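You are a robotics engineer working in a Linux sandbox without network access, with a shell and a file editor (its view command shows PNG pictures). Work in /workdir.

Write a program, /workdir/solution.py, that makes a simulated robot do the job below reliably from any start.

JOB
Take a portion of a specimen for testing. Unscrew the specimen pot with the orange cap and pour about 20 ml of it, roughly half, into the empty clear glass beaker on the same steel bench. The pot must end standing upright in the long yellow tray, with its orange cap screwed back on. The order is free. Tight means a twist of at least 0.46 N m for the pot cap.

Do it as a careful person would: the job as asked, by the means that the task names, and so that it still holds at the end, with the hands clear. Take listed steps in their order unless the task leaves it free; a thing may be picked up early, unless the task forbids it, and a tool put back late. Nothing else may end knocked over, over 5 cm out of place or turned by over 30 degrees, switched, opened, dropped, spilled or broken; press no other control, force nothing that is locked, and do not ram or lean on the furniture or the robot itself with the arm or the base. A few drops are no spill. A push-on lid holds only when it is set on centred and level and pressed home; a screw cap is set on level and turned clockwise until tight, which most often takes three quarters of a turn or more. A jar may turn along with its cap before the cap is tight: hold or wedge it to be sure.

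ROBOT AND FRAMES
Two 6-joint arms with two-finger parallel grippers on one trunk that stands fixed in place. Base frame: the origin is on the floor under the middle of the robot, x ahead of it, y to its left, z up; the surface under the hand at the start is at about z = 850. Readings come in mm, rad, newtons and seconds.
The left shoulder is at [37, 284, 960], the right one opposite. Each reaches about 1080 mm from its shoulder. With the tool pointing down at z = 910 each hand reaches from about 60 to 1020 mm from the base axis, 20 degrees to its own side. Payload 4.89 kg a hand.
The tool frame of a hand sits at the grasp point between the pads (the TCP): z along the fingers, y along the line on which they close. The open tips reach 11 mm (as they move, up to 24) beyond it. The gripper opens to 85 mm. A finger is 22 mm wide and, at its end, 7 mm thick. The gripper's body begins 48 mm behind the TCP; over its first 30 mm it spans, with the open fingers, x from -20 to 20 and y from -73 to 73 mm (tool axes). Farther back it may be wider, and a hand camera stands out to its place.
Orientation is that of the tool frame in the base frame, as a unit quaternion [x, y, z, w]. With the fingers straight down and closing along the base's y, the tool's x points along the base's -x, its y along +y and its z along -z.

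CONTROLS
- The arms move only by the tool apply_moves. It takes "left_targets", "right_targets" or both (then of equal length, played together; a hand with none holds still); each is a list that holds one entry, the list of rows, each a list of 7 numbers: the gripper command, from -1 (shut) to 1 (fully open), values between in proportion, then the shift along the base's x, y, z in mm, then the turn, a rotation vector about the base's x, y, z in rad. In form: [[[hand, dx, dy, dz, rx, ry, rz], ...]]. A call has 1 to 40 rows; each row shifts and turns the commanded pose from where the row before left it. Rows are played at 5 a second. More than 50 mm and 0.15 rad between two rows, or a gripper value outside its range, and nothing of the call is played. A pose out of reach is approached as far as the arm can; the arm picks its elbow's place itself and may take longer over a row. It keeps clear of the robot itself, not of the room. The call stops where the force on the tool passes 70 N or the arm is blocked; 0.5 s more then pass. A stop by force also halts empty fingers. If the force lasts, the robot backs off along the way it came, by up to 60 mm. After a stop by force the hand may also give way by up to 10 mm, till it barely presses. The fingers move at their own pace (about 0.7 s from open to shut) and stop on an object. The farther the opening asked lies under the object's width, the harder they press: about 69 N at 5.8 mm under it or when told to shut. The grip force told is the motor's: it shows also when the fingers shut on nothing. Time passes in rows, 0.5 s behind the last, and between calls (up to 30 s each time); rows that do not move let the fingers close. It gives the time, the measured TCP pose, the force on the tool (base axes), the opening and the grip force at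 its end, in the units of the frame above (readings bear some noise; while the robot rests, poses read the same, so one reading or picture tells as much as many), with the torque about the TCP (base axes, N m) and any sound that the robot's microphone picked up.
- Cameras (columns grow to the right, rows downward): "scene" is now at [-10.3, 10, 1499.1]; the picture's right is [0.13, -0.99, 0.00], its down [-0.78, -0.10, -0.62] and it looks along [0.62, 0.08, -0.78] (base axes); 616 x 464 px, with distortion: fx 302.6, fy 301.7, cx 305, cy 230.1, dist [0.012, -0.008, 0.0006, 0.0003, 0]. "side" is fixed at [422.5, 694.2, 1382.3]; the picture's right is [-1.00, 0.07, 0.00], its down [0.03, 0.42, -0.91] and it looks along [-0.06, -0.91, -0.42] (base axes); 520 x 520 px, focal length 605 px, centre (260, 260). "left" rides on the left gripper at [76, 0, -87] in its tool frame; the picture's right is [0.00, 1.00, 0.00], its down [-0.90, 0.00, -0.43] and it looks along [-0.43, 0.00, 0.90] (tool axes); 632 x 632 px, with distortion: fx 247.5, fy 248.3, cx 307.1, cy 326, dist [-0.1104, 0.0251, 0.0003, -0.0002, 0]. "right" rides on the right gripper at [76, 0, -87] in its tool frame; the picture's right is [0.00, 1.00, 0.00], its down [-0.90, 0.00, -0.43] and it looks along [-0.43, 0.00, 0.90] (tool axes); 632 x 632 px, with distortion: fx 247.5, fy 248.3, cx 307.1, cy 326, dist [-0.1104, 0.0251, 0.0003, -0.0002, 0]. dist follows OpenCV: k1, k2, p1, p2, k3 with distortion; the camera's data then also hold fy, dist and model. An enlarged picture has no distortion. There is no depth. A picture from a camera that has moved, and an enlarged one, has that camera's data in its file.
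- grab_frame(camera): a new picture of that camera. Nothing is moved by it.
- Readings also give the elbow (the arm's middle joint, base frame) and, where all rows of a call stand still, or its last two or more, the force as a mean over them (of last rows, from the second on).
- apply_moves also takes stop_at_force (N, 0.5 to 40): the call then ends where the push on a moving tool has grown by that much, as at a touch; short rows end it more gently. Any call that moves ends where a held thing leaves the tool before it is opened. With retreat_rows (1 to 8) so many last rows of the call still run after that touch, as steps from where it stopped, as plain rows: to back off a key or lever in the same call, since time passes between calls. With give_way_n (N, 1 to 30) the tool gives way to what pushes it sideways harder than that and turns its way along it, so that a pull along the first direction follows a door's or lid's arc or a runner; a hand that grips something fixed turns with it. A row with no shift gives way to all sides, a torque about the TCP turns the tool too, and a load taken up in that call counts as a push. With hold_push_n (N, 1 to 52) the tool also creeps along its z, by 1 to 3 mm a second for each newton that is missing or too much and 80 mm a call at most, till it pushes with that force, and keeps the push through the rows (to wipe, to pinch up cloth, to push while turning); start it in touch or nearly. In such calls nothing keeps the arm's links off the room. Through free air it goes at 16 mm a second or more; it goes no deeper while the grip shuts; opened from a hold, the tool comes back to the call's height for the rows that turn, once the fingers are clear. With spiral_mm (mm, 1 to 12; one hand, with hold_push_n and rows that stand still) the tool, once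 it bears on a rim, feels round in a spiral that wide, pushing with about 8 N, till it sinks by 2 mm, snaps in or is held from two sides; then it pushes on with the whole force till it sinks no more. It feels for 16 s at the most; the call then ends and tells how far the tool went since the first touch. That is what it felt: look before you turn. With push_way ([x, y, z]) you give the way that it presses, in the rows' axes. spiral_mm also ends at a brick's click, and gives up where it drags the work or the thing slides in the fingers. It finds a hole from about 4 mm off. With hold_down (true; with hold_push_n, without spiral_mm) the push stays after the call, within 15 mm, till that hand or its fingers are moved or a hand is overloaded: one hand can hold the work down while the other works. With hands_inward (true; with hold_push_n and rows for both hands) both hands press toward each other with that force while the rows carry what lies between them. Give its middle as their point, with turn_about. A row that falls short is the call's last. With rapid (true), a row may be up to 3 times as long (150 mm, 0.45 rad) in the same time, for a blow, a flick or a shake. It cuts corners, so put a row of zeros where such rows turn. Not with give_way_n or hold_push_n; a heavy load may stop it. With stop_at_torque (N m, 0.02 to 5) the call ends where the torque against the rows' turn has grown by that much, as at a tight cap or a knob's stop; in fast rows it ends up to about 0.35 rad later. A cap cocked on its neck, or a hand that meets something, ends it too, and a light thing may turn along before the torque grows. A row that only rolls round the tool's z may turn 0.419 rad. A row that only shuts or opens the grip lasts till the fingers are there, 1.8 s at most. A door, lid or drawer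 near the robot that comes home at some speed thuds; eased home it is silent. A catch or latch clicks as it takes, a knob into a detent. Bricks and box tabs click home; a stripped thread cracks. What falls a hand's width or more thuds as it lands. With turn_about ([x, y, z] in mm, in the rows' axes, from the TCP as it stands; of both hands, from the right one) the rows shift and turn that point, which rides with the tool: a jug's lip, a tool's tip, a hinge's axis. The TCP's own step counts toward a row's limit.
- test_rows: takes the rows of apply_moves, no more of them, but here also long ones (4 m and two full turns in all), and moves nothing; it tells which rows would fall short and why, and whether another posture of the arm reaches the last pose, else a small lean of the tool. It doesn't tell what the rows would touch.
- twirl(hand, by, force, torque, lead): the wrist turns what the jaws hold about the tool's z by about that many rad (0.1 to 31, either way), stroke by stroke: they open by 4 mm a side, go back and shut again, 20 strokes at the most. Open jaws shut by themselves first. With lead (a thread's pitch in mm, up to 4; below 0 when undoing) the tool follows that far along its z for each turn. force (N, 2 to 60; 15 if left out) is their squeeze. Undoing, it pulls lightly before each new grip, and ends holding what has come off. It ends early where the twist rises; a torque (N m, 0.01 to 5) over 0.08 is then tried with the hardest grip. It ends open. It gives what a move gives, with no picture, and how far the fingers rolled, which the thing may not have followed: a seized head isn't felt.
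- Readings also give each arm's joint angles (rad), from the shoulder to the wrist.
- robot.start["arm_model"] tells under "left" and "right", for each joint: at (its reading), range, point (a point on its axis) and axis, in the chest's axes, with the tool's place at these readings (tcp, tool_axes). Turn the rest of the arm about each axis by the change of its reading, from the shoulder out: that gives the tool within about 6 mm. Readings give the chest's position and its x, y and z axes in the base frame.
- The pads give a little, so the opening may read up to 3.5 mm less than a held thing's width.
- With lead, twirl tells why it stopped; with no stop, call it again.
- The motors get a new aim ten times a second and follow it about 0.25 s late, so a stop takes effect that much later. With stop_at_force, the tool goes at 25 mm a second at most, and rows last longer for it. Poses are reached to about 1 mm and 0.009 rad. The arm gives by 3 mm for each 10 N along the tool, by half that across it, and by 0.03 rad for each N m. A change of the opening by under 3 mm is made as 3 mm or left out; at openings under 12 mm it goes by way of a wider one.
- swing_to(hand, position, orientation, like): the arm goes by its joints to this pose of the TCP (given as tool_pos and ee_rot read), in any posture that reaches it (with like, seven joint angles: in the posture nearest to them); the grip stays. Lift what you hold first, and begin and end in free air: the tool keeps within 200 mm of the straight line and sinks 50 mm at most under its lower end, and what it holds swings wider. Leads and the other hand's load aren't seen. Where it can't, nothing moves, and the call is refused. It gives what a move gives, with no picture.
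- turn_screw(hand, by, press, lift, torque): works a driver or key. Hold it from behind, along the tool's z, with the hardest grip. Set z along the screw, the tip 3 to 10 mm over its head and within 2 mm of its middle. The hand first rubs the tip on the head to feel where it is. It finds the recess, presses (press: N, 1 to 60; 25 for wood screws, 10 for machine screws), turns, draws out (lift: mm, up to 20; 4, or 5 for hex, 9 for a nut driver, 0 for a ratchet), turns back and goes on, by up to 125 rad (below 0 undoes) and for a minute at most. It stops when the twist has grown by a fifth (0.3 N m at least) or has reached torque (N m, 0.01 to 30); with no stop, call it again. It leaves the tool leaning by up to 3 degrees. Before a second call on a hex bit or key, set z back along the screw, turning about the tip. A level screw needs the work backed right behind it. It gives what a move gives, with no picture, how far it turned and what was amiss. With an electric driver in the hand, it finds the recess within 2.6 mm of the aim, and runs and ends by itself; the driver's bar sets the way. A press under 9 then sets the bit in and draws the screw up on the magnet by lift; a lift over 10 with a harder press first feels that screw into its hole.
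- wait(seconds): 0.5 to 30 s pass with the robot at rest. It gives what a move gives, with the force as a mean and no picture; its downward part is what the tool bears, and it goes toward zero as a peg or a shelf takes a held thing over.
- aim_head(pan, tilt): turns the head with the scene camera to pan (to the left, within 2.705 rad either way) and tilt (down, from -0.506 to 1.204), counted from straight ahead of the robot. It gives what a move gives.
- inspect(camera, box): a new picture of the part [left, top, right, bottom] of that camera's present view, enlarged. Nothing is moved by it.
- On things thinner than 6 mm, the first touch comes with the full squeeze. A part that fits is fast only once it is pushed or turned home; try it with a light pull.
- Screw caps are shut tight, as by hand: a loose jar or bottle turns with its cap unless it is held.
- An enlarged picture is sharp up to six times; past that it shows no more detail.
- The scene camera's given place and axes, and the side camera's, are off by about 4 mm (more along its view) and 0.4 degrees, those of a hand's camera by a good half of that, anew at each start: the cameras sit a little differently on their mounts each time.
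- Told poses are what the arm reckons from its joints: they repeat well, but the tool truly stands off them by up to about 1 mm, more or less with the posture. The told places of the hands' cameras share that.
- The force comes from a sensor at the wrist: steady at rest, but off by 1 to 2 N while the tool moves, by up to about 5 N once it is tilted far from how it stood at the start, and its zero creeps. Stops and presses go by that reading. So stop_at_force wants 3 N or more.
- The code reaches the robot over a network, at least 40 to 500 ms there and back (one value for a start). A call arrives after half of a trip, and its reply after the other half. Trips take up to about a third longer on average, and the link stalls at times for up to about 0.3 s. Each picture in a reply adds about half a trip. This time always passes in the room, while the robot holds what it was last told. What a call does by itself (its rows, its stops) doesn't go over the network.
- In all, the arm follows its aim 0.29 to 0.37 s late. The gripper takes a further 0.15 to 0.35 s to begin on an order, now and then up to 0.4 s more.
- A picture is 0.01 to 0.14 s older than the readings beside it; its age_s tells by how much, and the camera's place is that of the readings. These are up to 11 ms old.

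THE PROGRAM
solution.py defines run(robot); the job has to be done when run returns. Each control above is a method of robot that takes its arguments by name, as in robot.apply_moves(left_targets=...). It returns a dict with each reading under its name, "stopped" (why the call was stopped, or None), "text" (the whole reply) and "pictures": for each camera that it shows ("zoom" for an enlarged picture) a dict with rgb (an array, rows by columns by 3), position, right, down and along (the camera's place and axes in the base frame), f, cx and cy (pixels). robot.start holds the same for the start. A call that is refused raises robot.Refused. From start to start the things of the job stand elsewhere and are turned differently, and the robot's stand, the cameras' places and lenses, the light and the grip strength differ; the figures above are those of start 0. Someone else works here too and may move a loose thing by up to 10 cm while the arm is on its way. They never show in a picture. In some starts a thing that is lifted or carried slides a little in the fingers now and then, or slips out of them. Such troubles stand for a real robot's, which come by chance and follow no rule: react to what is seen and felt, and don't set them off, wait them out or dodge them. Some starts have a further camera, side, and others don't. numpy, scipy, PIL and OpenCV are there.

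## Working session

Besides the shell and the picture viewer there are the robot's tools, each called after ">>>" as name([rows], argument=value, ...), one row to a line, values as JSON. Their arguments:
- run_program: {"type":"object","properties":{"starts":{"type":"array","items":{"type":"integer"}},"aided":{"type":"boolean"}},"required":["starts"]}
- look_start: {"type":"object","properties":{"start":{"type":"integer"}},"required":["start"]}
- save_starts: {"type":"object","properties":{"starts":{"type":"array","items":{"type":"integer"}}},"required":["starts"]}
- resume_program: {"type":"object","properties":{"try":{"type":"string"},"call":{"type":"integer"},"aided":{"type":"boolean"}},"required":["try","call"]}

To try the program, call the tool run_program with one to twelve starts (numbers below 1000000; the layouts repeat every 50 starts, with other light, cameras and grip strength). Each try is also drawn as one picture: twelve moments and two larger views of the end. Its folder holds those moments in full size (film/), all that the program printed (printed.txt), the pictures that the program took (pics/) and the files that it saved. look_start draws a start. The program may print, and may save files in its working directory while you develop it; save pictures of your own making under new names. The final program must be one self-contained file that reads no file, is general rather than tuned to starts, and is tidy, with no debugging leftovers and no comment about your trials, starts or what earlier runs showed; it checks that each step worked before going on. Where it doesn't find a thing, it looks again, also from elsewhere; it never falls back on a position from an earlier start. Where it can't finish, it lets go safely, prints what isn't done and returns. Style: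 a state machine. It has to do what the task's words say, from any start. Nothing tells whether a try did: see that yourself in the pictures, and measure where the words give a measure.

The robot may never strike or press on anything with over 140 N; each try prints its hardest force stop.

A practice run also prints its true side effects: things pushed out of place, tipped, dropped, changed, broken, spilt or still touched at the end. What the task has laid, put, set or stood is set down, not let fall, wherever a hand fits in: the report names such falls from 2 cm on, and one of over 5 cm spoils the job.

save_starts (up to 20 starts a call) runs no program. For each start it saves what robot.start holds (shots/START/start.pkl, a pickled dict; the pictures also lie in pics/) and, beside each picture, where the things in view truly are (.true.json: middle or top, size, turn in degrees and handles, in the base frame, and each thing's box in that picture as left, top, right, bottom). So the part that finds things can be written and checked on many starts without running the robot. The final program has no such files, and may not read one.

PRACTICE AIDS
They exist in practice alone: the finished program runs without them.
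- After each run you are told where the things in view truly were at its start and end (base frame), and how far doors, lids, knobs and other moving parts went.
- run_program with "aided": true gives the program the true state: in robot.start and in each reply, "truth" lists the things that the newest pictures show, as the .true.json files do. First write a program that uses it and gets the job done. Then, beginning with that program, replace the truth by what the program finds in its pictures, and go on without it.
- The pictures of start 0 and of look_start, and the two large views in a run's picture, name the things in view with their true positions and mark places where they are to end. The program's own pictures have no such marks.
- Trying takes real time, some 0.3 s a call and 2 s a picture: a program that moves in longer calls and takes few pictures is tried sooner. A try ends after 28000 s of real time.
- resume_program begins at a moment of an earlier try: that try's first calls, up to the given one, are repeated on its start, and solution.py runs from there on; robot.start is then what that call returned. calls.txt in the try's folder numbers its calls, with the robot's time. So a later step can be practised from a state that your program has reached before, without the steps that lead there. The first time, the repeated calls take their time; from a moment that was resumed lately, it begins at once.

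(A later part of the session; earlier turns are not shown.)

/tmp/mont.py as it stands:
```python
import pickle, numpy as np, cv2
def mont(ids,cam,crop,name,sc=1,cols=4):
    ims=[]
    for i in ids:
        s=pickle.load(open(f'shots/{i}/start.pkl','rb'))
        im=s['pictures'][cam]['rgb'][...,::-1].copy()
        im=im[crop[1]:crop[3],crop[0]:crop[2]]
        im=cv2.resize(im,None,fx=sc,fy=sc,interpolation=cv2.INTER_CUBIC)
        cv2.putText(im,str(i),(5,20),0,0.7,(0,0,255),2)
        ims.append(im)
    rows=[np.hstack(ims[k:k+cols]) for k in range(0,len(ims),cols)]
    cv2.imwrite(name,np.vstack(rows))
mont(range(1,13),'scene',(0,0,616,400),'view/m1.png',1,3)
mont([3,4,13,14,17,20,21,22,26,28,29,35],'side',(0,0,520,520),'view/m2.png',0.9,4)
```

>>> run_program(starts=[40,41,42,43,44,45,46,47,48,49])

```text
start 40: the program ran to its end; ended at 312 s after 220 calls; force stops 0; side effects: none; picture: runs/022_start40/film.png
truly, at the start (base frame, mm): specimen pot middle [495.0, 150.0, 884.0], turned 90.0 degrees; lab beaker middle [495.0, -91.0, 897.0], turned -55.0 degrees; drip tray top [630.0, 90.0, 854.0], turned 90.0 degrees; pot cap middle [475.0, 330.0, 915.0], turned 90.0 degrees; pot cap middle [495.0, 150.0, 915.0], turned 90.0 degrees; specimen pot middle [475.0, 330.0, 884.0], turned 90.0 degrees; wire loop middle [631.0, -78.0, 960.0], turned 90.0 degrees; wire loop middle [631.0, -122.0, 960.0], turned 90.0 degrees; tube cap middle [653.0, 466.0, 948.0], turned -66.0 degrees; tube cap middle [617.0, 502.0, 948.0], turned -99.0 degrees; tube cap middle [617.0, 538.0, 948.0], turned -110.0 degrees; petri dish lid middle [635.0, 315.0, 861.0], turned -65.0 degrees; tube cap middle [653.0, 538.0, 948.0], turned -77.0 degrees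; sample tube middle [653.0, 466.0, 903.0], turned -66.0 degrees; chocolate agar dish middle [635.0, 315.0, 857.0], turned -65.0 degrees; sample tube middle [617.0, 502.0, 903.0], turned -99.0 degrees
truly, at the end (base frame, mm): specimen pot middle [629.0, 94.0, 888.0], turned -99.0 degrees; lab beaker middle [495.0, -91.0, 897.0], turned -55.0 degrees; drip tray top [630.0, 90.0, 854.0], turned 90.0 degrees; pot cap middle [475.0, 330.0, 915.0], turned 90.0 degrees; incubator switch middle [700.0, -350.0, 1111.0], turned to 0.0 degrees (shut 0.0, open 90.0); specimen pot middle [475.0, 330.0, 884.0], turned 90.0 degrees; incubator door middle [642.0, -446.0, 981.0], turned to 0.0 degrees (shut 0.0, open 110.0); tube cap middle [617.0, 502.0, 948.0], turned -99.0 degrees; tube cap middle [617.0, 538.0, 948.0], turned -110.0 degrees; tube cap middle [653.0, 466.0, 948.0], turned -66.0 degrees; tube cap middle [653.0, 538.0, 948.0], turned -77.0 degrees; sample tube middle [617.0, 502.0, 903.0], turned -99.0 degrees; sample tube middle [617.0, 538.0, 903.0], turned -110.0 degrees; tube cap middle [653.0, 574.0, 948.0], turned -88.0 degrees; sample tube middle [653.0, 466.0, 903.0], turned -66.0 degrees
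truly, parts that move: incubator switch turns from 0 (shut) to 90 (open) degrees: 0 at the start, 0 to 0 on the way, 0 at the end; incubator door turns from 0 (shut) to 110 (open) degrees: 0 at the start, 0 to 0 on the way, 0 at the end; steriliser switch turns from 0 (shut) to 90 (open) degrees: 0 at the start, 0 to 0 on the way, 0 at the end; block heater switch turns from 0 (shut) to 90 (open) degrees: 0 at the start, 0 to 0 on the way, 0 at the end
Poured 19.6 of 38.0 ml.

start 41: the program ran to its end; ended at 279 s after 228 calls; force stops 0; side effects: none; picture: runs/022_start41/film.png
truly, at the start (base frame, mm): specimen pot middle [445.0, 100.0, 884.0], turned 90.0 degrees; lab beaker middle [434.0, -146.0, 897.0], turned 48.0 degrees; drip tray top [514.0, 5.0, 854.0], turned -9.0 degrees; pot cap middle [425.0, 280.0, 915.0], turned 90.0 degrees; wire loop middle [581.0, -128.0, 960.0], turned 90.0 degrees; wire loop middle [581.0, -172.0, 960.0], turned 90.0 degrees; pot cap middle [445.0, 100.0, 915.0], turned 90.0 degrees; specimen pot middle [425.0, 280.0, 884.0], turned 90.0 degrees; tube cap middle [603.0, 416.0, 948.0], turned -66.0 degrees; tube cap middle [567.0, 452.0, 948.0], turned -99.0 degrees; yellow drip tray middle [513.0, 5.0, 871.0], turned -9.0 degrees; incubator switch middle [650.0, -400.0, 1111.0], turned to 0.0 degrees (shut 0.0, open 90.0); tube cap middle [567.0, 488.0, 948.0], turned -110.0 degrees; loop stand middle [575.0, -150.0, 872.0], turned -90.0 degrees
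truly, at the end (base frame, mm): specimen pot middle [522.0, 4.0, 888.0], turned -96.0 degrees; lab beaker middle [434.0, -146.0, 897.0], turned 48.0 degrees; drip tray top [514.0, 5.0, 854.0], turned -9.0 degrees; incubator switch middle [650.0, -400.0, 1111.0], turned to 0.0 degrees (shut 0.0, open 90.0); pot cap middle [425.0, 280.0, 915.0], turned 90.0 degrees; tube cap middle [567.0, 452.0, 948.0], turned -99.0 degrees; incubator door middle [592.0, -496.0, 981.0], turned to 0.0 degrees (shut 0.0, open 110.0); tube cap middle [567.0, 488.0, 948.0], turned -110.0 degrees; tube cap middle [603.0, 416.0, 948.0], turned -66.0 degrees; specimen pot middle [425.0, 280.0, 884.0], turned 90.0 degrees; tube cap middle [603.0, 488.0, 948.0], turned -77.0 degrees; sample tube middle [567.0, 452.0, 903.0], turned -99.0 degrees; tube cap middle [603.0, 524.0, 948.0], turned -88.0 degrees; sample tube middle [567.0, 488.0, 903.0], turned -110.0 degrees; sample tube middle [603.0, 416.0, 903.0], turned -66.0 degrees; wire loop middle [581.0, -172.0, 960.0], turned 90.0 degrees
truly, parts that move: incubator switch turns from 0 (shut) to 90 (open) degrees: 0 at the start, 0 to 0 on the way, 0 at the end; incubator door turns from 0 (shut) to 110 (open) degrees: 0 at the start, 0 to 0 on the way, 0 at the end; steriliser switch turns from 0 (shut) to 90 (open) degrees: 0 at the start, 0 to 0 on the way, 0 at the end; block heater switch turns from 0 (shut) to 90 (open) degrees: 0 at the start, 0 to 0 on the way, 0 at the end
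Poured 20.7 of 37.9 ml.

start 42: the program ran to its end; ended at 285 s after 219 calls; force stops 0; side effects: none; picture: runs/022_start42/film.png
truly, at the start (base frame, mm): specimen pot middle [445.0, 100.0, 884.0], turned 90.0 degrees; lab beaker middle [421.0, -65.0, 897.0], turned 151.0 degrees; drip tray top [581.0, 66.0, 854.0], turned 103.0 degrees; pot cap middle [425.0, 280.0, 915.0], turned 90.0 degrees; pot cap middle [445.0, 100.0, 915.0], turned 90.0 degrees; tube cap middle [603.0, 416.0, 948.0], turned -66.0 degrees; specimen pot middle [425.0, 280.0, 884.0], turned 90.0 degrees; tube cap middle [567.0, 452.0, 948.0], turned -99.0 degrees; petri dish lid middle [585.0, 265.0, 861.0], turned -65.0 degrees; chocolate agar dish middle [585.0, 265.0, 857.0], turned -65.0 degrees; sample tube middle [603.0, 416.0, 903.0], turned -66.0 degrees; block heater switch middle [722.0, 286.0, 911.0], turned to 0.0 degrees (shut 0.0, open 90.0); tube cap middle [567.0, 488.0, 948.0], turned -110.0 degrees; tube cap middle [603.0, 488.0, 948.0], turned -77.0 degrees; sample tube middle [567.0, 452.0, 903.0], turned -99.0 degrees; yellow drip tray middle [581.0, 65.0, 871.0], turned 103.0 degrees
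truly, at the end (base frame, mm): specimen pot middle [580.0, 73.0, 888.0], turned -101.0 degrees; lab beaker middle [421.0, -65.0, 897.0], turned 150.0 degrees; drip tray top [581.0, 66.0, 854.0], turned 103.0 degrees; incubator switch middle [650.0, -400.0, 1111.0], turned to 0.0 degrees (shut 0.0, open 90.0); pot cap middle [425.0, 280.0, 915.0], turned 90.0 degrees; tube cap middle [567.0, 452.0, 948.0], turned -99.0 degrees; incubator door middle [592.0, -496.0, 981.0], turned to 0.0 degrees (shut 0.0, open 110.0); tube cap middle [567.0, 488.0, 948.0], turned -110.0 degrees; tube cap middle [603.0, 416.0, 948.0], turned -66.0 degrees; specimen pot middle [425.0, 280.0, 884.0], turned 90.0 degrees; tube cap middle [603.0, 488.0, 948.0], turned -77.0 degrees; sample tube middle [567.0, 452.0, 903.0], turned -99.0 degrees; tube cap middle [603.0, 524.0, 948.0], turned -88.0 degrees; sample tube middle [567.0, 488.0, 903.0], turned -110.0 degrees; sample tube middle [603.0, 416.0, 903.0], turned -66.0 degrees; wire loop middle [581.0, -172.0, 960.0], turned 90.0 degrees
truly, parts that move: block heater switch turns from 0 (shut) to 90 (open) degrees: 0 at the start, 0 to 0 on the way, 0 at the end; incubator switch turns from 0 (shut) to 90 (open) degrees: 0 at the start, 0 to 0 on the way, 0 at the end; incubator door turns from 0 (shut) to 110 (open) degrees: 0 at the start, 0 to 0 on the way, 0 at the end; steriliser switch turns from 0 (shut) to 90 (open) degrees: 0 at the start, 0 to 0 on the way, 0 at the end
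Poured 19.9 of 38.0 ml.

start 43: the program ran to its end; ended at 285 s after 238 calls; force stops 0; side effects: none; picture: runs/022_start43/film.png
truly, at the start (base frame, mm): specimen pot middle [445.0, 150.0, 884.0], turned 90.0 degrees; lab beaker middle [358.0, -34.0, 897.0], turned -142.0 degrees; drip tray top [562.0, 110.0, 854.0], turned -60.0 degrees; pot cap middle [425.0, 330.0, 915.0], turned 90.0 degrees; wire loop middle [581.0, -78.0, 960.0], turned 90.0 degrees; wire loop middle [581.0, -122.0, 960.0], turned 90.0 degrees; tube cap middle [567.0, 502.0, 948.0], turned -99.0 degrees; tube cap middle [603.0, 466.0, 948.0], turned -66.0 degrees; tube cap middle [567.0, 538.0, 948.0], turned -110.0 degrees; specimen pot middle [425.0, 330.0, 884.0], turned 90.0 degrees; tube cap middle [603.0, 538.0, 948.0], turned -77.0 degrees; incubator switch middle [650.0, -350.0, 1111.0], turned to 0.0 degrees (shut 0.0, open 90.0); pot cap middle [445.0, 150.0, 915.0], turned 90.0 degrees; sample tube middle [567.0, 502.0, 903.0], turned -99.0 degrees; tube cap middle [603.0, 574.0, 948.0], turned -88.0 degrees; sample tube middle [603.0, 466.0, 903.0], turned -66.0 degrees
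truly, at the end (base frame, mm): specimen pot middle [565.0, 103.0, 888.0], turned -108.0 degrees; lab beaker middle [358.0, -34.0, 897.0], turned -142.0 degrees; drip tray top [562.0, 110.0, 854.0], turned -60.0 degrees; incubator switch middle [650.0, -350.0, 1111.0], turned to 0.0 degrees (shut 0.0, open 90.0); pot cap middle [425.0, 330.0, 915.0], turned 90.0 degrees; incubator door middle [592.0, -446.0, 981.0], turned to 0.0 degrees (shut 0.0, open 110.0); specimen pot middle [425.0, 330.0, 884.0], turned 90.0 degrees; tube cap middle [567.0, 502.0, 948.0], turned -99.0 degrees; tube cap middle [603.0, 466.0, 948.0], turned -66.0 degrees; tube cap middle [567.0, 538.0, 948.0], turned -110.0 degrees; tube cap middle [603.0, 538.0, 948.0], turned -77.0 degrees; sample tube middle [567.0, 502.0, 903.0], turned -99.0 degrees; tube cap middle [603.0, 574.0, 948.0], turned -88.0 degrees; sample tube middle [603.0, 466.0, 903.0], turned -66.0 degrees; sample tube middle [567.0, 538.0, 903.0], turned -110.0 degrees; petri dish lid middle [585.0, 315.0, 861.0], turned -65.0 degrees
truly, parts that move: incubator switch turns from 0 (shut) to 90 (open) degrees: 0 at the start, 0 to 0 on the way, 0 at the end; incubator door turns from 0 (shut) to 110 (open) degrees: 0 at the start, 0 to 0 on the way, 0 at the end; steriliser switch turns from 0 (shut) to 90 (open) degrees: 0 at the start, 0 to 0 on the way, 0 at the end; block heater switch turns from 0 (shut) to 90 (open) degrees: 0 at the start, 0 to 0 on the way, 0 at the end
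Poured 22.2 of 38.0 ml.

start 44: the program ran to its end; ended at 268 s after 218 calls; force stops 0; side effects: none; picture: runs/022_start44/film.png
truly, at the start (base frame, mm): specimen pot middle [445.0, 100.0, 884.0], turned 90.0 degrees; lab beaker middle [371.0, -27.0, 897.0], turned -137.0 degrees; drip tray top [614.0, 65.0, 854.0], turned -90.0 degrees; pot cap middle [425.0, 280.0, 915.0], turned 90.0 degrees; pot cap middle [445.0, 100.0, 915.0], turned 90.0 degrees; specimen pot middle [425.0, 280.0, 884.0], turned 90.0 degrees; wire loop middle [581.0, -128.0, 960.0], turned 90.0 degrees; wire loop middle [581.0, -172.0, 960.0], turned 90.0 degrees; tube cap middle [603.0, 416.0, 948.0], turned -66.0 degrees; tube cap middle [567.0, 452.0, 948.0], turned -99.0 degrees; petri dish lid middle [585.0, 265.0, 861.0], turned -65.0 degrees; chocolate agar dish middle [585.0, 265.0, 857.0], turned -65.0 degrees; tube cap middle [567.0, 488.0, 948.0], turned -110.0 degrees; sample tube middle [603.0, 416.0, 903.0], turned -66.0 degrees; tube cap middle [603.0, 488.0, 948.0], turned -77.0 degrees; sample tube middle [567.0, 452.0, 903.0], turned -99.0 degrees
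truly, at the end (base frame, mm): specimen pot middle [616.0, 57.0, 888.0], turned -107.0 degrees; lab beaker middle [371.0, -27.0, 897.0], turned -137.0 degrees; drip tray top [614.0, 65.0, 854.0], turned -90.0 degrees; incubator switch middle [650.0, -400.0, 1111.0], turned to 0.0 degrees (shut 0.0, open 90.0); pot cap middle [425.0, 280.0, 915.0], turned 90.0 degrees; tube cap middle [567.0, 452.0, 948.0], turned -99.0 degrees; incubator door middle [592.0, -496.0, 981.0], turned to 0.0 degrees (shut 0.0, open 110.0); tube cap middle [567.0, 488.0, 948.0], turned -110.0 degrees; tube cap middle [603.0, 416.0, 948.0], turned -66.0 degrees; specimen pot middle [425.0, 280.0, 884.0], turned 90.0 degrees; tube cap middle [603.0, 488.0, 948.0], turned -77.0 degrees; sample tube middle [567.0, 452.0, 903.0], turned -99.0 degrees; tube cap middle [603.0, 524.0, 948.0], turned -88.0 degrees; sample tube middle [567.0, 488.0, 903.0], turned -110.0 degrees; sample tube middle [603.0, 416.0, 903.0], turned -66.0 degrees; wire loop middle [581.0, -172.0, 960.0], turned 90.0 degrees
truly, parts that move: incubator switch turns from 0 (shut) to 90 (open) degrees: 0 at the start, 0 to 0 on the way, 0 at the end; incubator door turns from 0 (shut) to 110 (open) degrees: 0 at the start, 0 to 0 on the way, 0 at the end; steriliser switch turns from 0 (shut) to 90 (open) degrees: 0 at the start, 0 to 0 on the way, 0 at the end; block heater switch turns from 0 (shut) to 90 (open) degrees: 0 at the start, 0 to 0 on the way, 0 at the end
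Poured 18.7 of 37.9 ml.

start 45: the program ran to its end; ended at 264 s after 222 calls; force stops 0; side effects: none; picture: runs/022_start45/film.png
truly, at the start (base frame, mm): specimen pot middle [445.0, 50.0, 884.0], turned 90.0 degrees; lab beaker middle [363.0, -178.0, 897.0], turned -147.0 degrees; drip tray top [536.0, -70.0, 854.0], turned 172.0 degrees; incubator switch middle [650.0, -450.0, 1111.0], turned to 0.0 degrees (shut 0.0, open 90.0); wire loop middle [581.0, -222.0, 960.0], turned 90.0 degrees; wire loop middle [581.0, -178.0, 960.0], turned 90.0 degrees; pot cap middle [425.0, 230.0, 915.0], turned 90.0 degrees; loop stand middle [575.0, -200.0, 872.0], turned -90.0 degrees; pot cap middle [445.0, 50.0, 915.0], turned 90.0 degrees; specimen pot middle [425.0, 230.0, 884.0], turned 90.0 degrees; incubator door middle [592.0, -546.0, 981.0], turned to 0.0 degrees (shut 0.0, open 110.0); tube cap middle [603.0, 366.0, 948.0], turned -66.0 degrees; tube cap middle [567.0, 402.0, 948.0], turned -99.0 degrees; yellow drip tray middle [537.0, -70.0, 871.0], turned 172.0 degrees; petri dish lid middle [700.0, -260.0, 861.0], turned -40.0 degrees; tube cap middle [567.0, 438.0, 948.0], turned -110.0 degrees
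truly, at the end (base frame, mm): specimen pot middle [529.0, -69.0, 888.0], turned -106.0 degrees; lab beaker middle [363.0, -178.0, 897.0], turned -147.0 degrees; drip tray top [536.0, -70.0, 854.0], turned 172.0 degrees; incubator switch middle [650.0, -450.0, 1111.0], turned to 0.0 degrees (shut 0.0, open 90.0); tube cap middle [567.0, 402.0, 948.0], turned -99.0 degrees; tube cap middle [567.0, 438.0, 948.0], turned -110.0 degrees; pot cap middle [425.0, 230.0, 915.0], turned 90.0 degrees; tube cap middle [603.0, 366.0, 948.0], turned -66.0 degrees; tube cap middle [603.0, 438.0, 948.0], turned -77.0 degrees; incubator door middle [592.0, -546.0, 981.0], turned to 0.0 degrees (shut 0.0, open 110.0); tube cap middle [603.0, 474.0, 948.0], turned -88.0 degrees; sample tube middle [567.0, 402.0, 903.0], turned -99.0 degrees; wire loop middle [581.0, -222.0, 960.0], turned 90.0 degrees; specimen pot middle [425.0, 230.0, 884.0], turned 90.0 degrees; sample tube middle [567.0, 438.0, 903.0], turned -110.0 degrees; sample tube middle [603.0, 366.0, 903.0], turned -66.0 degrees
truly, parts that move: incubator switch turns from 0 (shut) to 90 (open) degrees: 0 at the start, 0 to 0 on the way, 0 at the end; incubator door turns from 0 (shut) to 110 (open) degrees: 0 at the start, 0 to 0 on the way, 0 at the end; steriliser switch turns from 0 (shut) to 90 (open) degrees: 0 at the start, 0 to 0 on the way, 0 at the end; block heater switch turns from 0 (shut) to 90 (open) degrees: 0 at the start, 0 to 0 on the way, 0 at the end
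Poured 18.9 of 38.0 ml.

start 46: the program ran to its end; ended at 236 s after 220 calls; force stops 0; side effects: none; picture: runs/022_start46/film.png
truly, at the start (base frame, mm): specimen pot middle [445.0, 100.0, 884.0], turned 90.0 degrees; lab beaker middle [340.0, 14.0, 897.0], turned -54.0 degrees; drip tray top [572.0, 48.0, 854.0], turned -98.0 degrees; wire loop middle [581.0, -128.0, 960.0], turned 90.0 degrees; pot cap middle [445.0, 100.0, 915.0], turned 90.0 degrees; pot cap middle [425.0, 280.0, 915.0], turned 90.0 degrees; wire loop middle [581.0, -172.0, 960.0], turned 90.0 degrees; specimen pot middle [425.0, 280.0, 884.0], turned 90.0 degrees; loop stand middle [575.0, -150.0, 872.0], turned -90.0 degrees; tube cap middle [603.0, 416.0, 948.0], turned -66.0 degrees; tube cap middle [567.0, 452.0, 948.0], turned -99.0 degrees; yellow drip tray middle [572.0, 49.0, 871.0], turned -98.0 degrees; tube cap middle [567.0, 488.0, 948.0], turned -110.0 degrees
truly, at the end (base frame, mm): specimen pot middle [570.0, 41.0, 888.0], turned 81.0 degrees; lab beaker middle [340.0, 14.0, 897.0], turned -54.0 degrees; drip tray top [572.0, 48.0, 854.0], turned -98.0 degrees; incubator switch middle [650.0, -400.0, 1111.0], turned to 0.0 degrees (shut 0.0, open 90.0); pot cap middle [425.0, 280.0, 915.0], turned 90.0 degrees; tube cap middle [567.0, 452.0, 948.0], turned -99.0 degrees; incubator door middle [592.0, -496.0, 981.0], turned to 0.0 degrees (shut 0.0, open 110.0); tube cap middle [567.0, 488.0, 948.0], turned -110.0 degrees; tube cap middle [603.0, 416.0, 948.0], turned -66.0 degrees; specimen pot middle [425.0, 280.0, 884.0], turned 90.0 degrees; tube cap middle [603.0, 488.0, 948.0], turned -77.0 degrees; tube cap middle [603.0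, 524.0, 948.0], turned -88.0 degrees; sample tube middle [567.0, 452.0, 903.0], turned -99.0 degrees; sample tube middle [567.0, 488.0, 903.0], turned -110.0 degrees; sample tube middle [603.0, 416.0, 903.0], turned -66.0 degrees; wire loop middle [581.0, -172.0, 960.0], turned 90.0 degrees
truly, parts that move: incubator switch turns from 0 (shut) to 90 (open) degrees: 0 at the start, 0 to 0 on the way, 0 at the end; incubator door turns from 0 (shut) to 110 (open) degrees: 0 at the start, 0 to 0 on the way, 0 at the end; steriliser switch turns from 0 (shut) to 90 (open) degrees: 0 at the start, 0 to 0 on the way, 0 at the end; block heater switch turns from 0 (shut) to 90 (open) degrees: 0 at the start, 0 to 0 on the way, 0 at the end
Poured 18.4 of 38.1 ml.

start 47: the program ran to its end; ended at 271 s after 222 calls; force stops 0; side effects: none; picture: runs/022_start47/film.png
truly, at the start (base frame, mm): specimen pot middle [445.0, 50.0, 884.0], turned 90.0 degrees; lab beaker middle [316.0, -274.0, 897.0], turned -8.0 degrees; drip tray top [520.0, -83.0, 854.0], turned 12.0 degrees; pot cap middle [445.0, 50.0, 915.0], turned 90.0 degrees; pot cap middle [425.0, 230.0, 915.0], turned 90.0 degrees; wire loop middle [581.0, -178.0, 960.0], turned 90.0 degrees; specimen pot middle [425.0, 230.0, 884.0], turned 90.0 degrees; wire loop middle [581.0, -222.0, 960.0], turned 90.0 degrees; incubator switch middle [650.0, -450.0, 1111.0], turned to -0.0 degrees (shut 0.0, open 90.0); petri dish lid middle [585.0, 215.0, 861.0], turned -65.0 degrees; chocolate agar dish middle [585.0, 215.0, 857.0], turned -65.0 degrees; yellow drip tray middle [519.0, -83.0, 871.0], turned 12.0 degrees; tube cap middle [603.0, 366.0, 948.0], turned -66.0 degrees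; tube cap middle [567.0, 402.0, 948.0], turned -99.0 degrees; loop stand middle [575.0, -200.0, 872.0], turned -90.0 degrees; block heater switch middle [722.0, 236.0, 911.0], turned to 0.0 degrees (shut 0.0, open 90.0)
truly, at the end (base frame, mm): specimen pot middle [529.0, -80.0, 888.0], turned -100.0 degrees; lab beaker middle [316.0, -274.0, 897.0], turned -8.0 degrees; drip tray top [520.0, -83.0, 854.0], turned 12.0 degrees; incubator switch middle [650.0, -450.0, 1111.0], turned to -0.0 degrees (shut 0.0, open 90.0); tube cap middle [567.0, 402.0, 948.0], turned -99.0 degrees; tube cap middle [567.0, 438.0, 948.0], turned -110.0 degrees; pot cap middle [425.0, 230.0, 915.0], turned 90.0 degrees; tube cap middle [603.0, 366.0, 948.0], turned -66.0 degrees; tube cap middle [603.0, 438.0, 948.0], turned -77.0 degrees; incubator door middle [592.0, -546.0, 981.0], turned to 0.0 degrees (shut 0.0, open 110.0); tube cap middle [603.0, 474.0, 948.0], turned -88.0 degrees; sample tube middle [567.0, 402.0, 903.0], turned -99.0 degrees; wire loop middle [581.0, -222.0, 960.0], turned 90.0 degrees; specimen pot middle [425.0, 230.0, 884.0], turned 90.0 degrees; sample tube middle [567.0, 438.0, 903.0], turned -110.0 degrees; sample tube middle [603.0, 366.0, 903.0], turned -66.0 degrees
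truly, parts that move: incubator switch turns from 0 (shut) to 90 (open) degrees: -0 at the start, -0 to -0 on the way, -0 at the end; block heater switch turns from 0 (shut) to 90 (open) degrees: 0 at the start, 0 to 0 on the way, 0 at the end; incubator door turns from 0 (shut) to 110 (open) degrees: 0 at the start, 0 to 0 on the way, 0 at the end; steriliser switch turns from 0 (shut) to 90 (open) degrees: 0 at the start, 0 to 0 on the way, 0 at the end
Poured 18.0 of 37.9 ml.

start 48: the program ran to its end; ended at 241 s after 219 calls; force stops 0; side effects: none; picture: runs/022_start48/film.png
truly, at the start (base frame, mm): specimen pot middle [445.0, 50.0, 884.0], turned 90.0 degrees; lab beaker middle [311.0, -157.0, 897.0], turned 1.0 degrees; drip tray top [580.0, -10.0, 854.0], turned 90.0 degrees; pot cap middle [425.0, 230.0, 915.0], turned 90.0 degrees; pot cap middle [445.0, 50.0, 915.0], turned 90.0 degrees; tube cap middle [603.0, 366.0, 948.0], turned -66.0 degrees; petri dish lid middle [585.0, 215.0, 861.0], turned -65.0 degrees; specimen pot middle [425.0, 230.0, 884.0], turned 90.0 degrees; wire loop middle [581.0, -178.0, 960.0], turned 90.0 degrees; tube cap middle [567.0, 402.0, 948.0], turned -99.0 degrees; wire loop middle [581.0, -222.0, 960.0], turned 90.0 degrees; block heater switch middle [722.0, 236.0, 911.0], turned to 0.0 degrees (shut 0.0, open 90.0); chocolate agar dish middle [585.0, 215.0, 857.0], turned -65.0 degrees; sample tube middle [603.0, 366.0, 903.0], turned -66.0 degrees; tube cap middle [567.0, 438.0, 948.0], turned -110.0 degrees; tube cap middle [603.0, 438.0, 948.0], turned -77.0 degrees
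truly, at the end (base frame, mm): specimen pot middle [581.0, -7.0, 888.0], turned -100.0 degrees; lab beaker middle [311.0, -157.0, 897.0], turned 1.0 degrees; drip tray top [580.0, -10.0, 854.0], turned 90.0 degrees; incubator switch middle [650.0, -450.0, 1111.0], turned to 0.0 degrees (shut 0.0, open 90.0); tube cap middle [567.0, 402.0, 948.0], turned -99.0 degrees; tube cap middle [567.0, 438.0, 948.0], turned -110.0 degrees; pot cap middle [425.0, 230.0, 915.0], turned 90.0 degrees; tube cap middle [603.0, 366.0, 948.0], turned -66.0 degrees; tube cap middle [603.0, 438.0, 948.0], turned -77.0 degrees; incubator door middle [592.0, -546.0, 981.0], turned to 0.0 degrees (shut 0.0, open 110.0); tube cap middle [603.0, 474.0, 948.0], turned -88.0 degrees; sample tube middle [567.0, 402.0, 903.0], turned -99.0 degrees; wire loop middle [581.0, -222.0, 960.0], turned 90.0 degrees; specimen pot middle [425.0, 230.0, 884.0], turned 90.0 degrees; sample tube middle [567.0, 438.0, 903.0], turned -110.0 degrees; sample tube middle [603.0, 366.0, 903.0], turned -66.0 degrees
truly, parts that move: block heater switch turns from 0 (shut) to 90 (open) degrees: 0 at the start, 0 to 0 on the way, 0 at the end; incubator switch turns from 0 (shut) to 90 (open) degrees: 0 at the start, 0 to 0 on the way, 0 at the end; incubator door turns from 0 (shut) to 110 (open) degrees: 0 at the start, 0 to 0 on the way, 0 at the end; steriliser switch turns from 0 (shut) to 90 (open) degrees: 0 at the start, 0 to 0 on the way, 0 at the end
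Poured 18.1 of 38.2 ml.

start 49: the program ran to its end; ended at 328 s after 221 calls; force stops 0; side effects: none; picture: runs/022_start49/film.png
truly, at the start (base frame, mm): specimen pot middle [445.0, 100.0, 884.0], turned 90.0 degrees; lab beaker middle [458.0, -263.0, 897.0], turned -168.0 degrees; drip tray top [603.0, 67.0, 854.0], turned 79.0 degrees; wire loop middle [581.0, -172.0, 960.0], turned 90.0 degrees; wire loop middle [581.0, -128.0, 960.0], turned 90.0 degrees; incubator switch middle [650.0, -400.0, 1111.0], turned to 0.0 degrees (shut 0.0, open 90.0); loop stand middle [575.0, -150.0, 872.0], turned -90.0 degrees; pot cap middle [425.0, 280.0, 915.0], turned 90.0 degrees; petri dish lid middle [700.0, -210.0, 861.0], turned -40.0 degrees; purple agar dish middle [700.0, -210.0, 857.0], turned -40.0 degrees; pot cap middle [445.0, 100.0, 915.0], turned 90.0 degrees; incubator door middle [592.0, -496.0, 981.0], turned to 0.0 degrees (shut 0.0, open 110.0); specimen pot middle [425.0, 280.0, 884.0], turned 90.0 degrees; steriliser switch middle [715.0, 30.0, 897.0], turned to 0.0 degrees (shut 0.0, open 90.0); yellow drip tray middle [603.0, 66.0, 871.0], turned 79.0 degrees; tube cap middle [603.0, 416.0, 948.0], turned -66.0 degrees
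truly, at the end (base frame, mm): specimen pot middle [604.0, 74.0, 888.0], turned -98.0 degrees; lab beaker middle [458.0, -263.0, 897.0], turned -168.0 degrees; drip tray top [603.0, 67.0, 854.0], turned 79.0 degrees; incubator switch middle [650.0, -400.0, 1111.0], turned to 0.0 degrees (shut 0.0, open 90.0); pot cap middle [425.0, 280.0, 915.0], turned 90.0 degrees; tube cap middle [567.0, 452.0, 948.0], turned -99.0 degrees; incubator door middle [592.0, -496.0, 981.0], turned to 0.0 degrees (shut 0.0, open 110.0); tube cap middle [567.0, 488.0, 948.0], turned -110.0 degrees; tube cap middle [603.0, 416.0, 948.0], turned -66.0 degrees; specimen pot middle [425.0, 280.0, 884.0], turned 90.0 degrees; tube cap middle [603.0, 488.0, 948.0], turned -77.0 degrees; sample tube middle [567.0, 452.0, 903.0], turned -99.0 degrees; tube cap middle [603.0, 524.0, 948.0], turned -88.0 degrees; sample tube middle [567.0, 488.0, 903.0], turned -110.0 degrees; sample tube middle [603.0, 416.0, 903.0], turned -66.0 degrees; wire loop middle [581.0, -172.0, 960.0], turned 90.0 degrees
truly, parts that move: incubator switch turns from 0 (shut) to 90 (open) degrees: 0 at the start, 0 to 0 on the way, 0 at the end; incubator door turns from 0 (shut) to 110 (open) degrees: 0 at the start, 0 to 0 on the way, 0 at the end; steriliser switch turns from 0 (shut) to 90 (open) degrees: 0 at the start, 0 to 0 on the way, 0 at the end; block heater switch turns from 0 (shut) to 90 (open) degrees: 0 at the start, 0 to 0 on the way, 0 at the end
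Poured 20.8 of 38.1 ml.
```

```bash
cd /workdir && cmp solution.py dev/main.py && echo same && wc -l solution.py && ls runs | grep '^022' && ls runs/022_start43 runs/022_start43/film && cat dev/mont.py
```

```text
same
1122 solution.py
022_start40
022_start41
022_start42
022_start43
022_start44
022_start45
022_start46
022_start47
022_start48
022_start49
runs/022_start43:
calls.txt
film
film.png
pics
printed.txt
solution.py

runs/022_start43/film:
00_0s.png
01_8s.png
02_17s.png
03_34s.png
04_55s.png
05_72s.png
06_98s.png
07_123s.png
08_160s.png
09_197s.png
10_249s.png
11_285s.png
import sys, cv2, numpy as np, glob
# usage: mont.py out cols height files...
out,cols,H=sys.argv[1],int(sys.argv[2]),int(sys.argv[3])
ims=[]
for f in sys.argv[4:]:
    im=cv2.imread(f); s=H/max(im.shape[:2]); im=cv2.resize(im,None,fx=s,fy=s,interpolation=cv2.INTER_AREA if s<1 else cv2.INTER_CUBIC)
    c=np.zeros((H,H,3),np.uint8); c[:im.shape[0],:im.shape[1]]=im[:H,:H]
    p=f.split('/'); cv2.putText(c,(p[1].split('_')[-1]+' ' if p[0]=='runs' else '')+p[-1][:-4],(4,16),0,0.5,(0,0,255),1); ims.append((c,im.shape[0]))
while len(ims)%cols: ims.append((np.zeros((H,H,3),np.uint8),1))
cv2.imwrite(out,np.vstack([np.hstack([c for c,_ in ims[k:k+cols]])[:max(h for _,h in ims[k:k+cols])] for k in range(0,len(ims),cols)]))
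```

```bash
cd /workdir && for d in runs/022_start4*; do echo "== $d"; cat $d/printed.txt; done | head -150
```

```text
== runs/022_start40
Poured 19.6 of 38.0 ml.
== runs/022_start41
Poured 20.7 of 37.9 ml.
== runs/022_start42
Poured 19.9 of 38.0 ml.
== runs/022_start43
Poured 22.2 of 38.0 ml.
== runs/022_start44
Poured 18.7 of 37.9 ml.
== runs/022_start45
Poured 18.9 of 38.0 ml.
== runs/022_start46
Poured 18.4 of 38.1 ml.
== runs/022_start47
Poured 18.0 of 37.9 ml.
== runs/022_start48
Poured 18.1 of 38.2 ml.
== runs/022_start49
Poured 20.8 of 38.1 ml.
```

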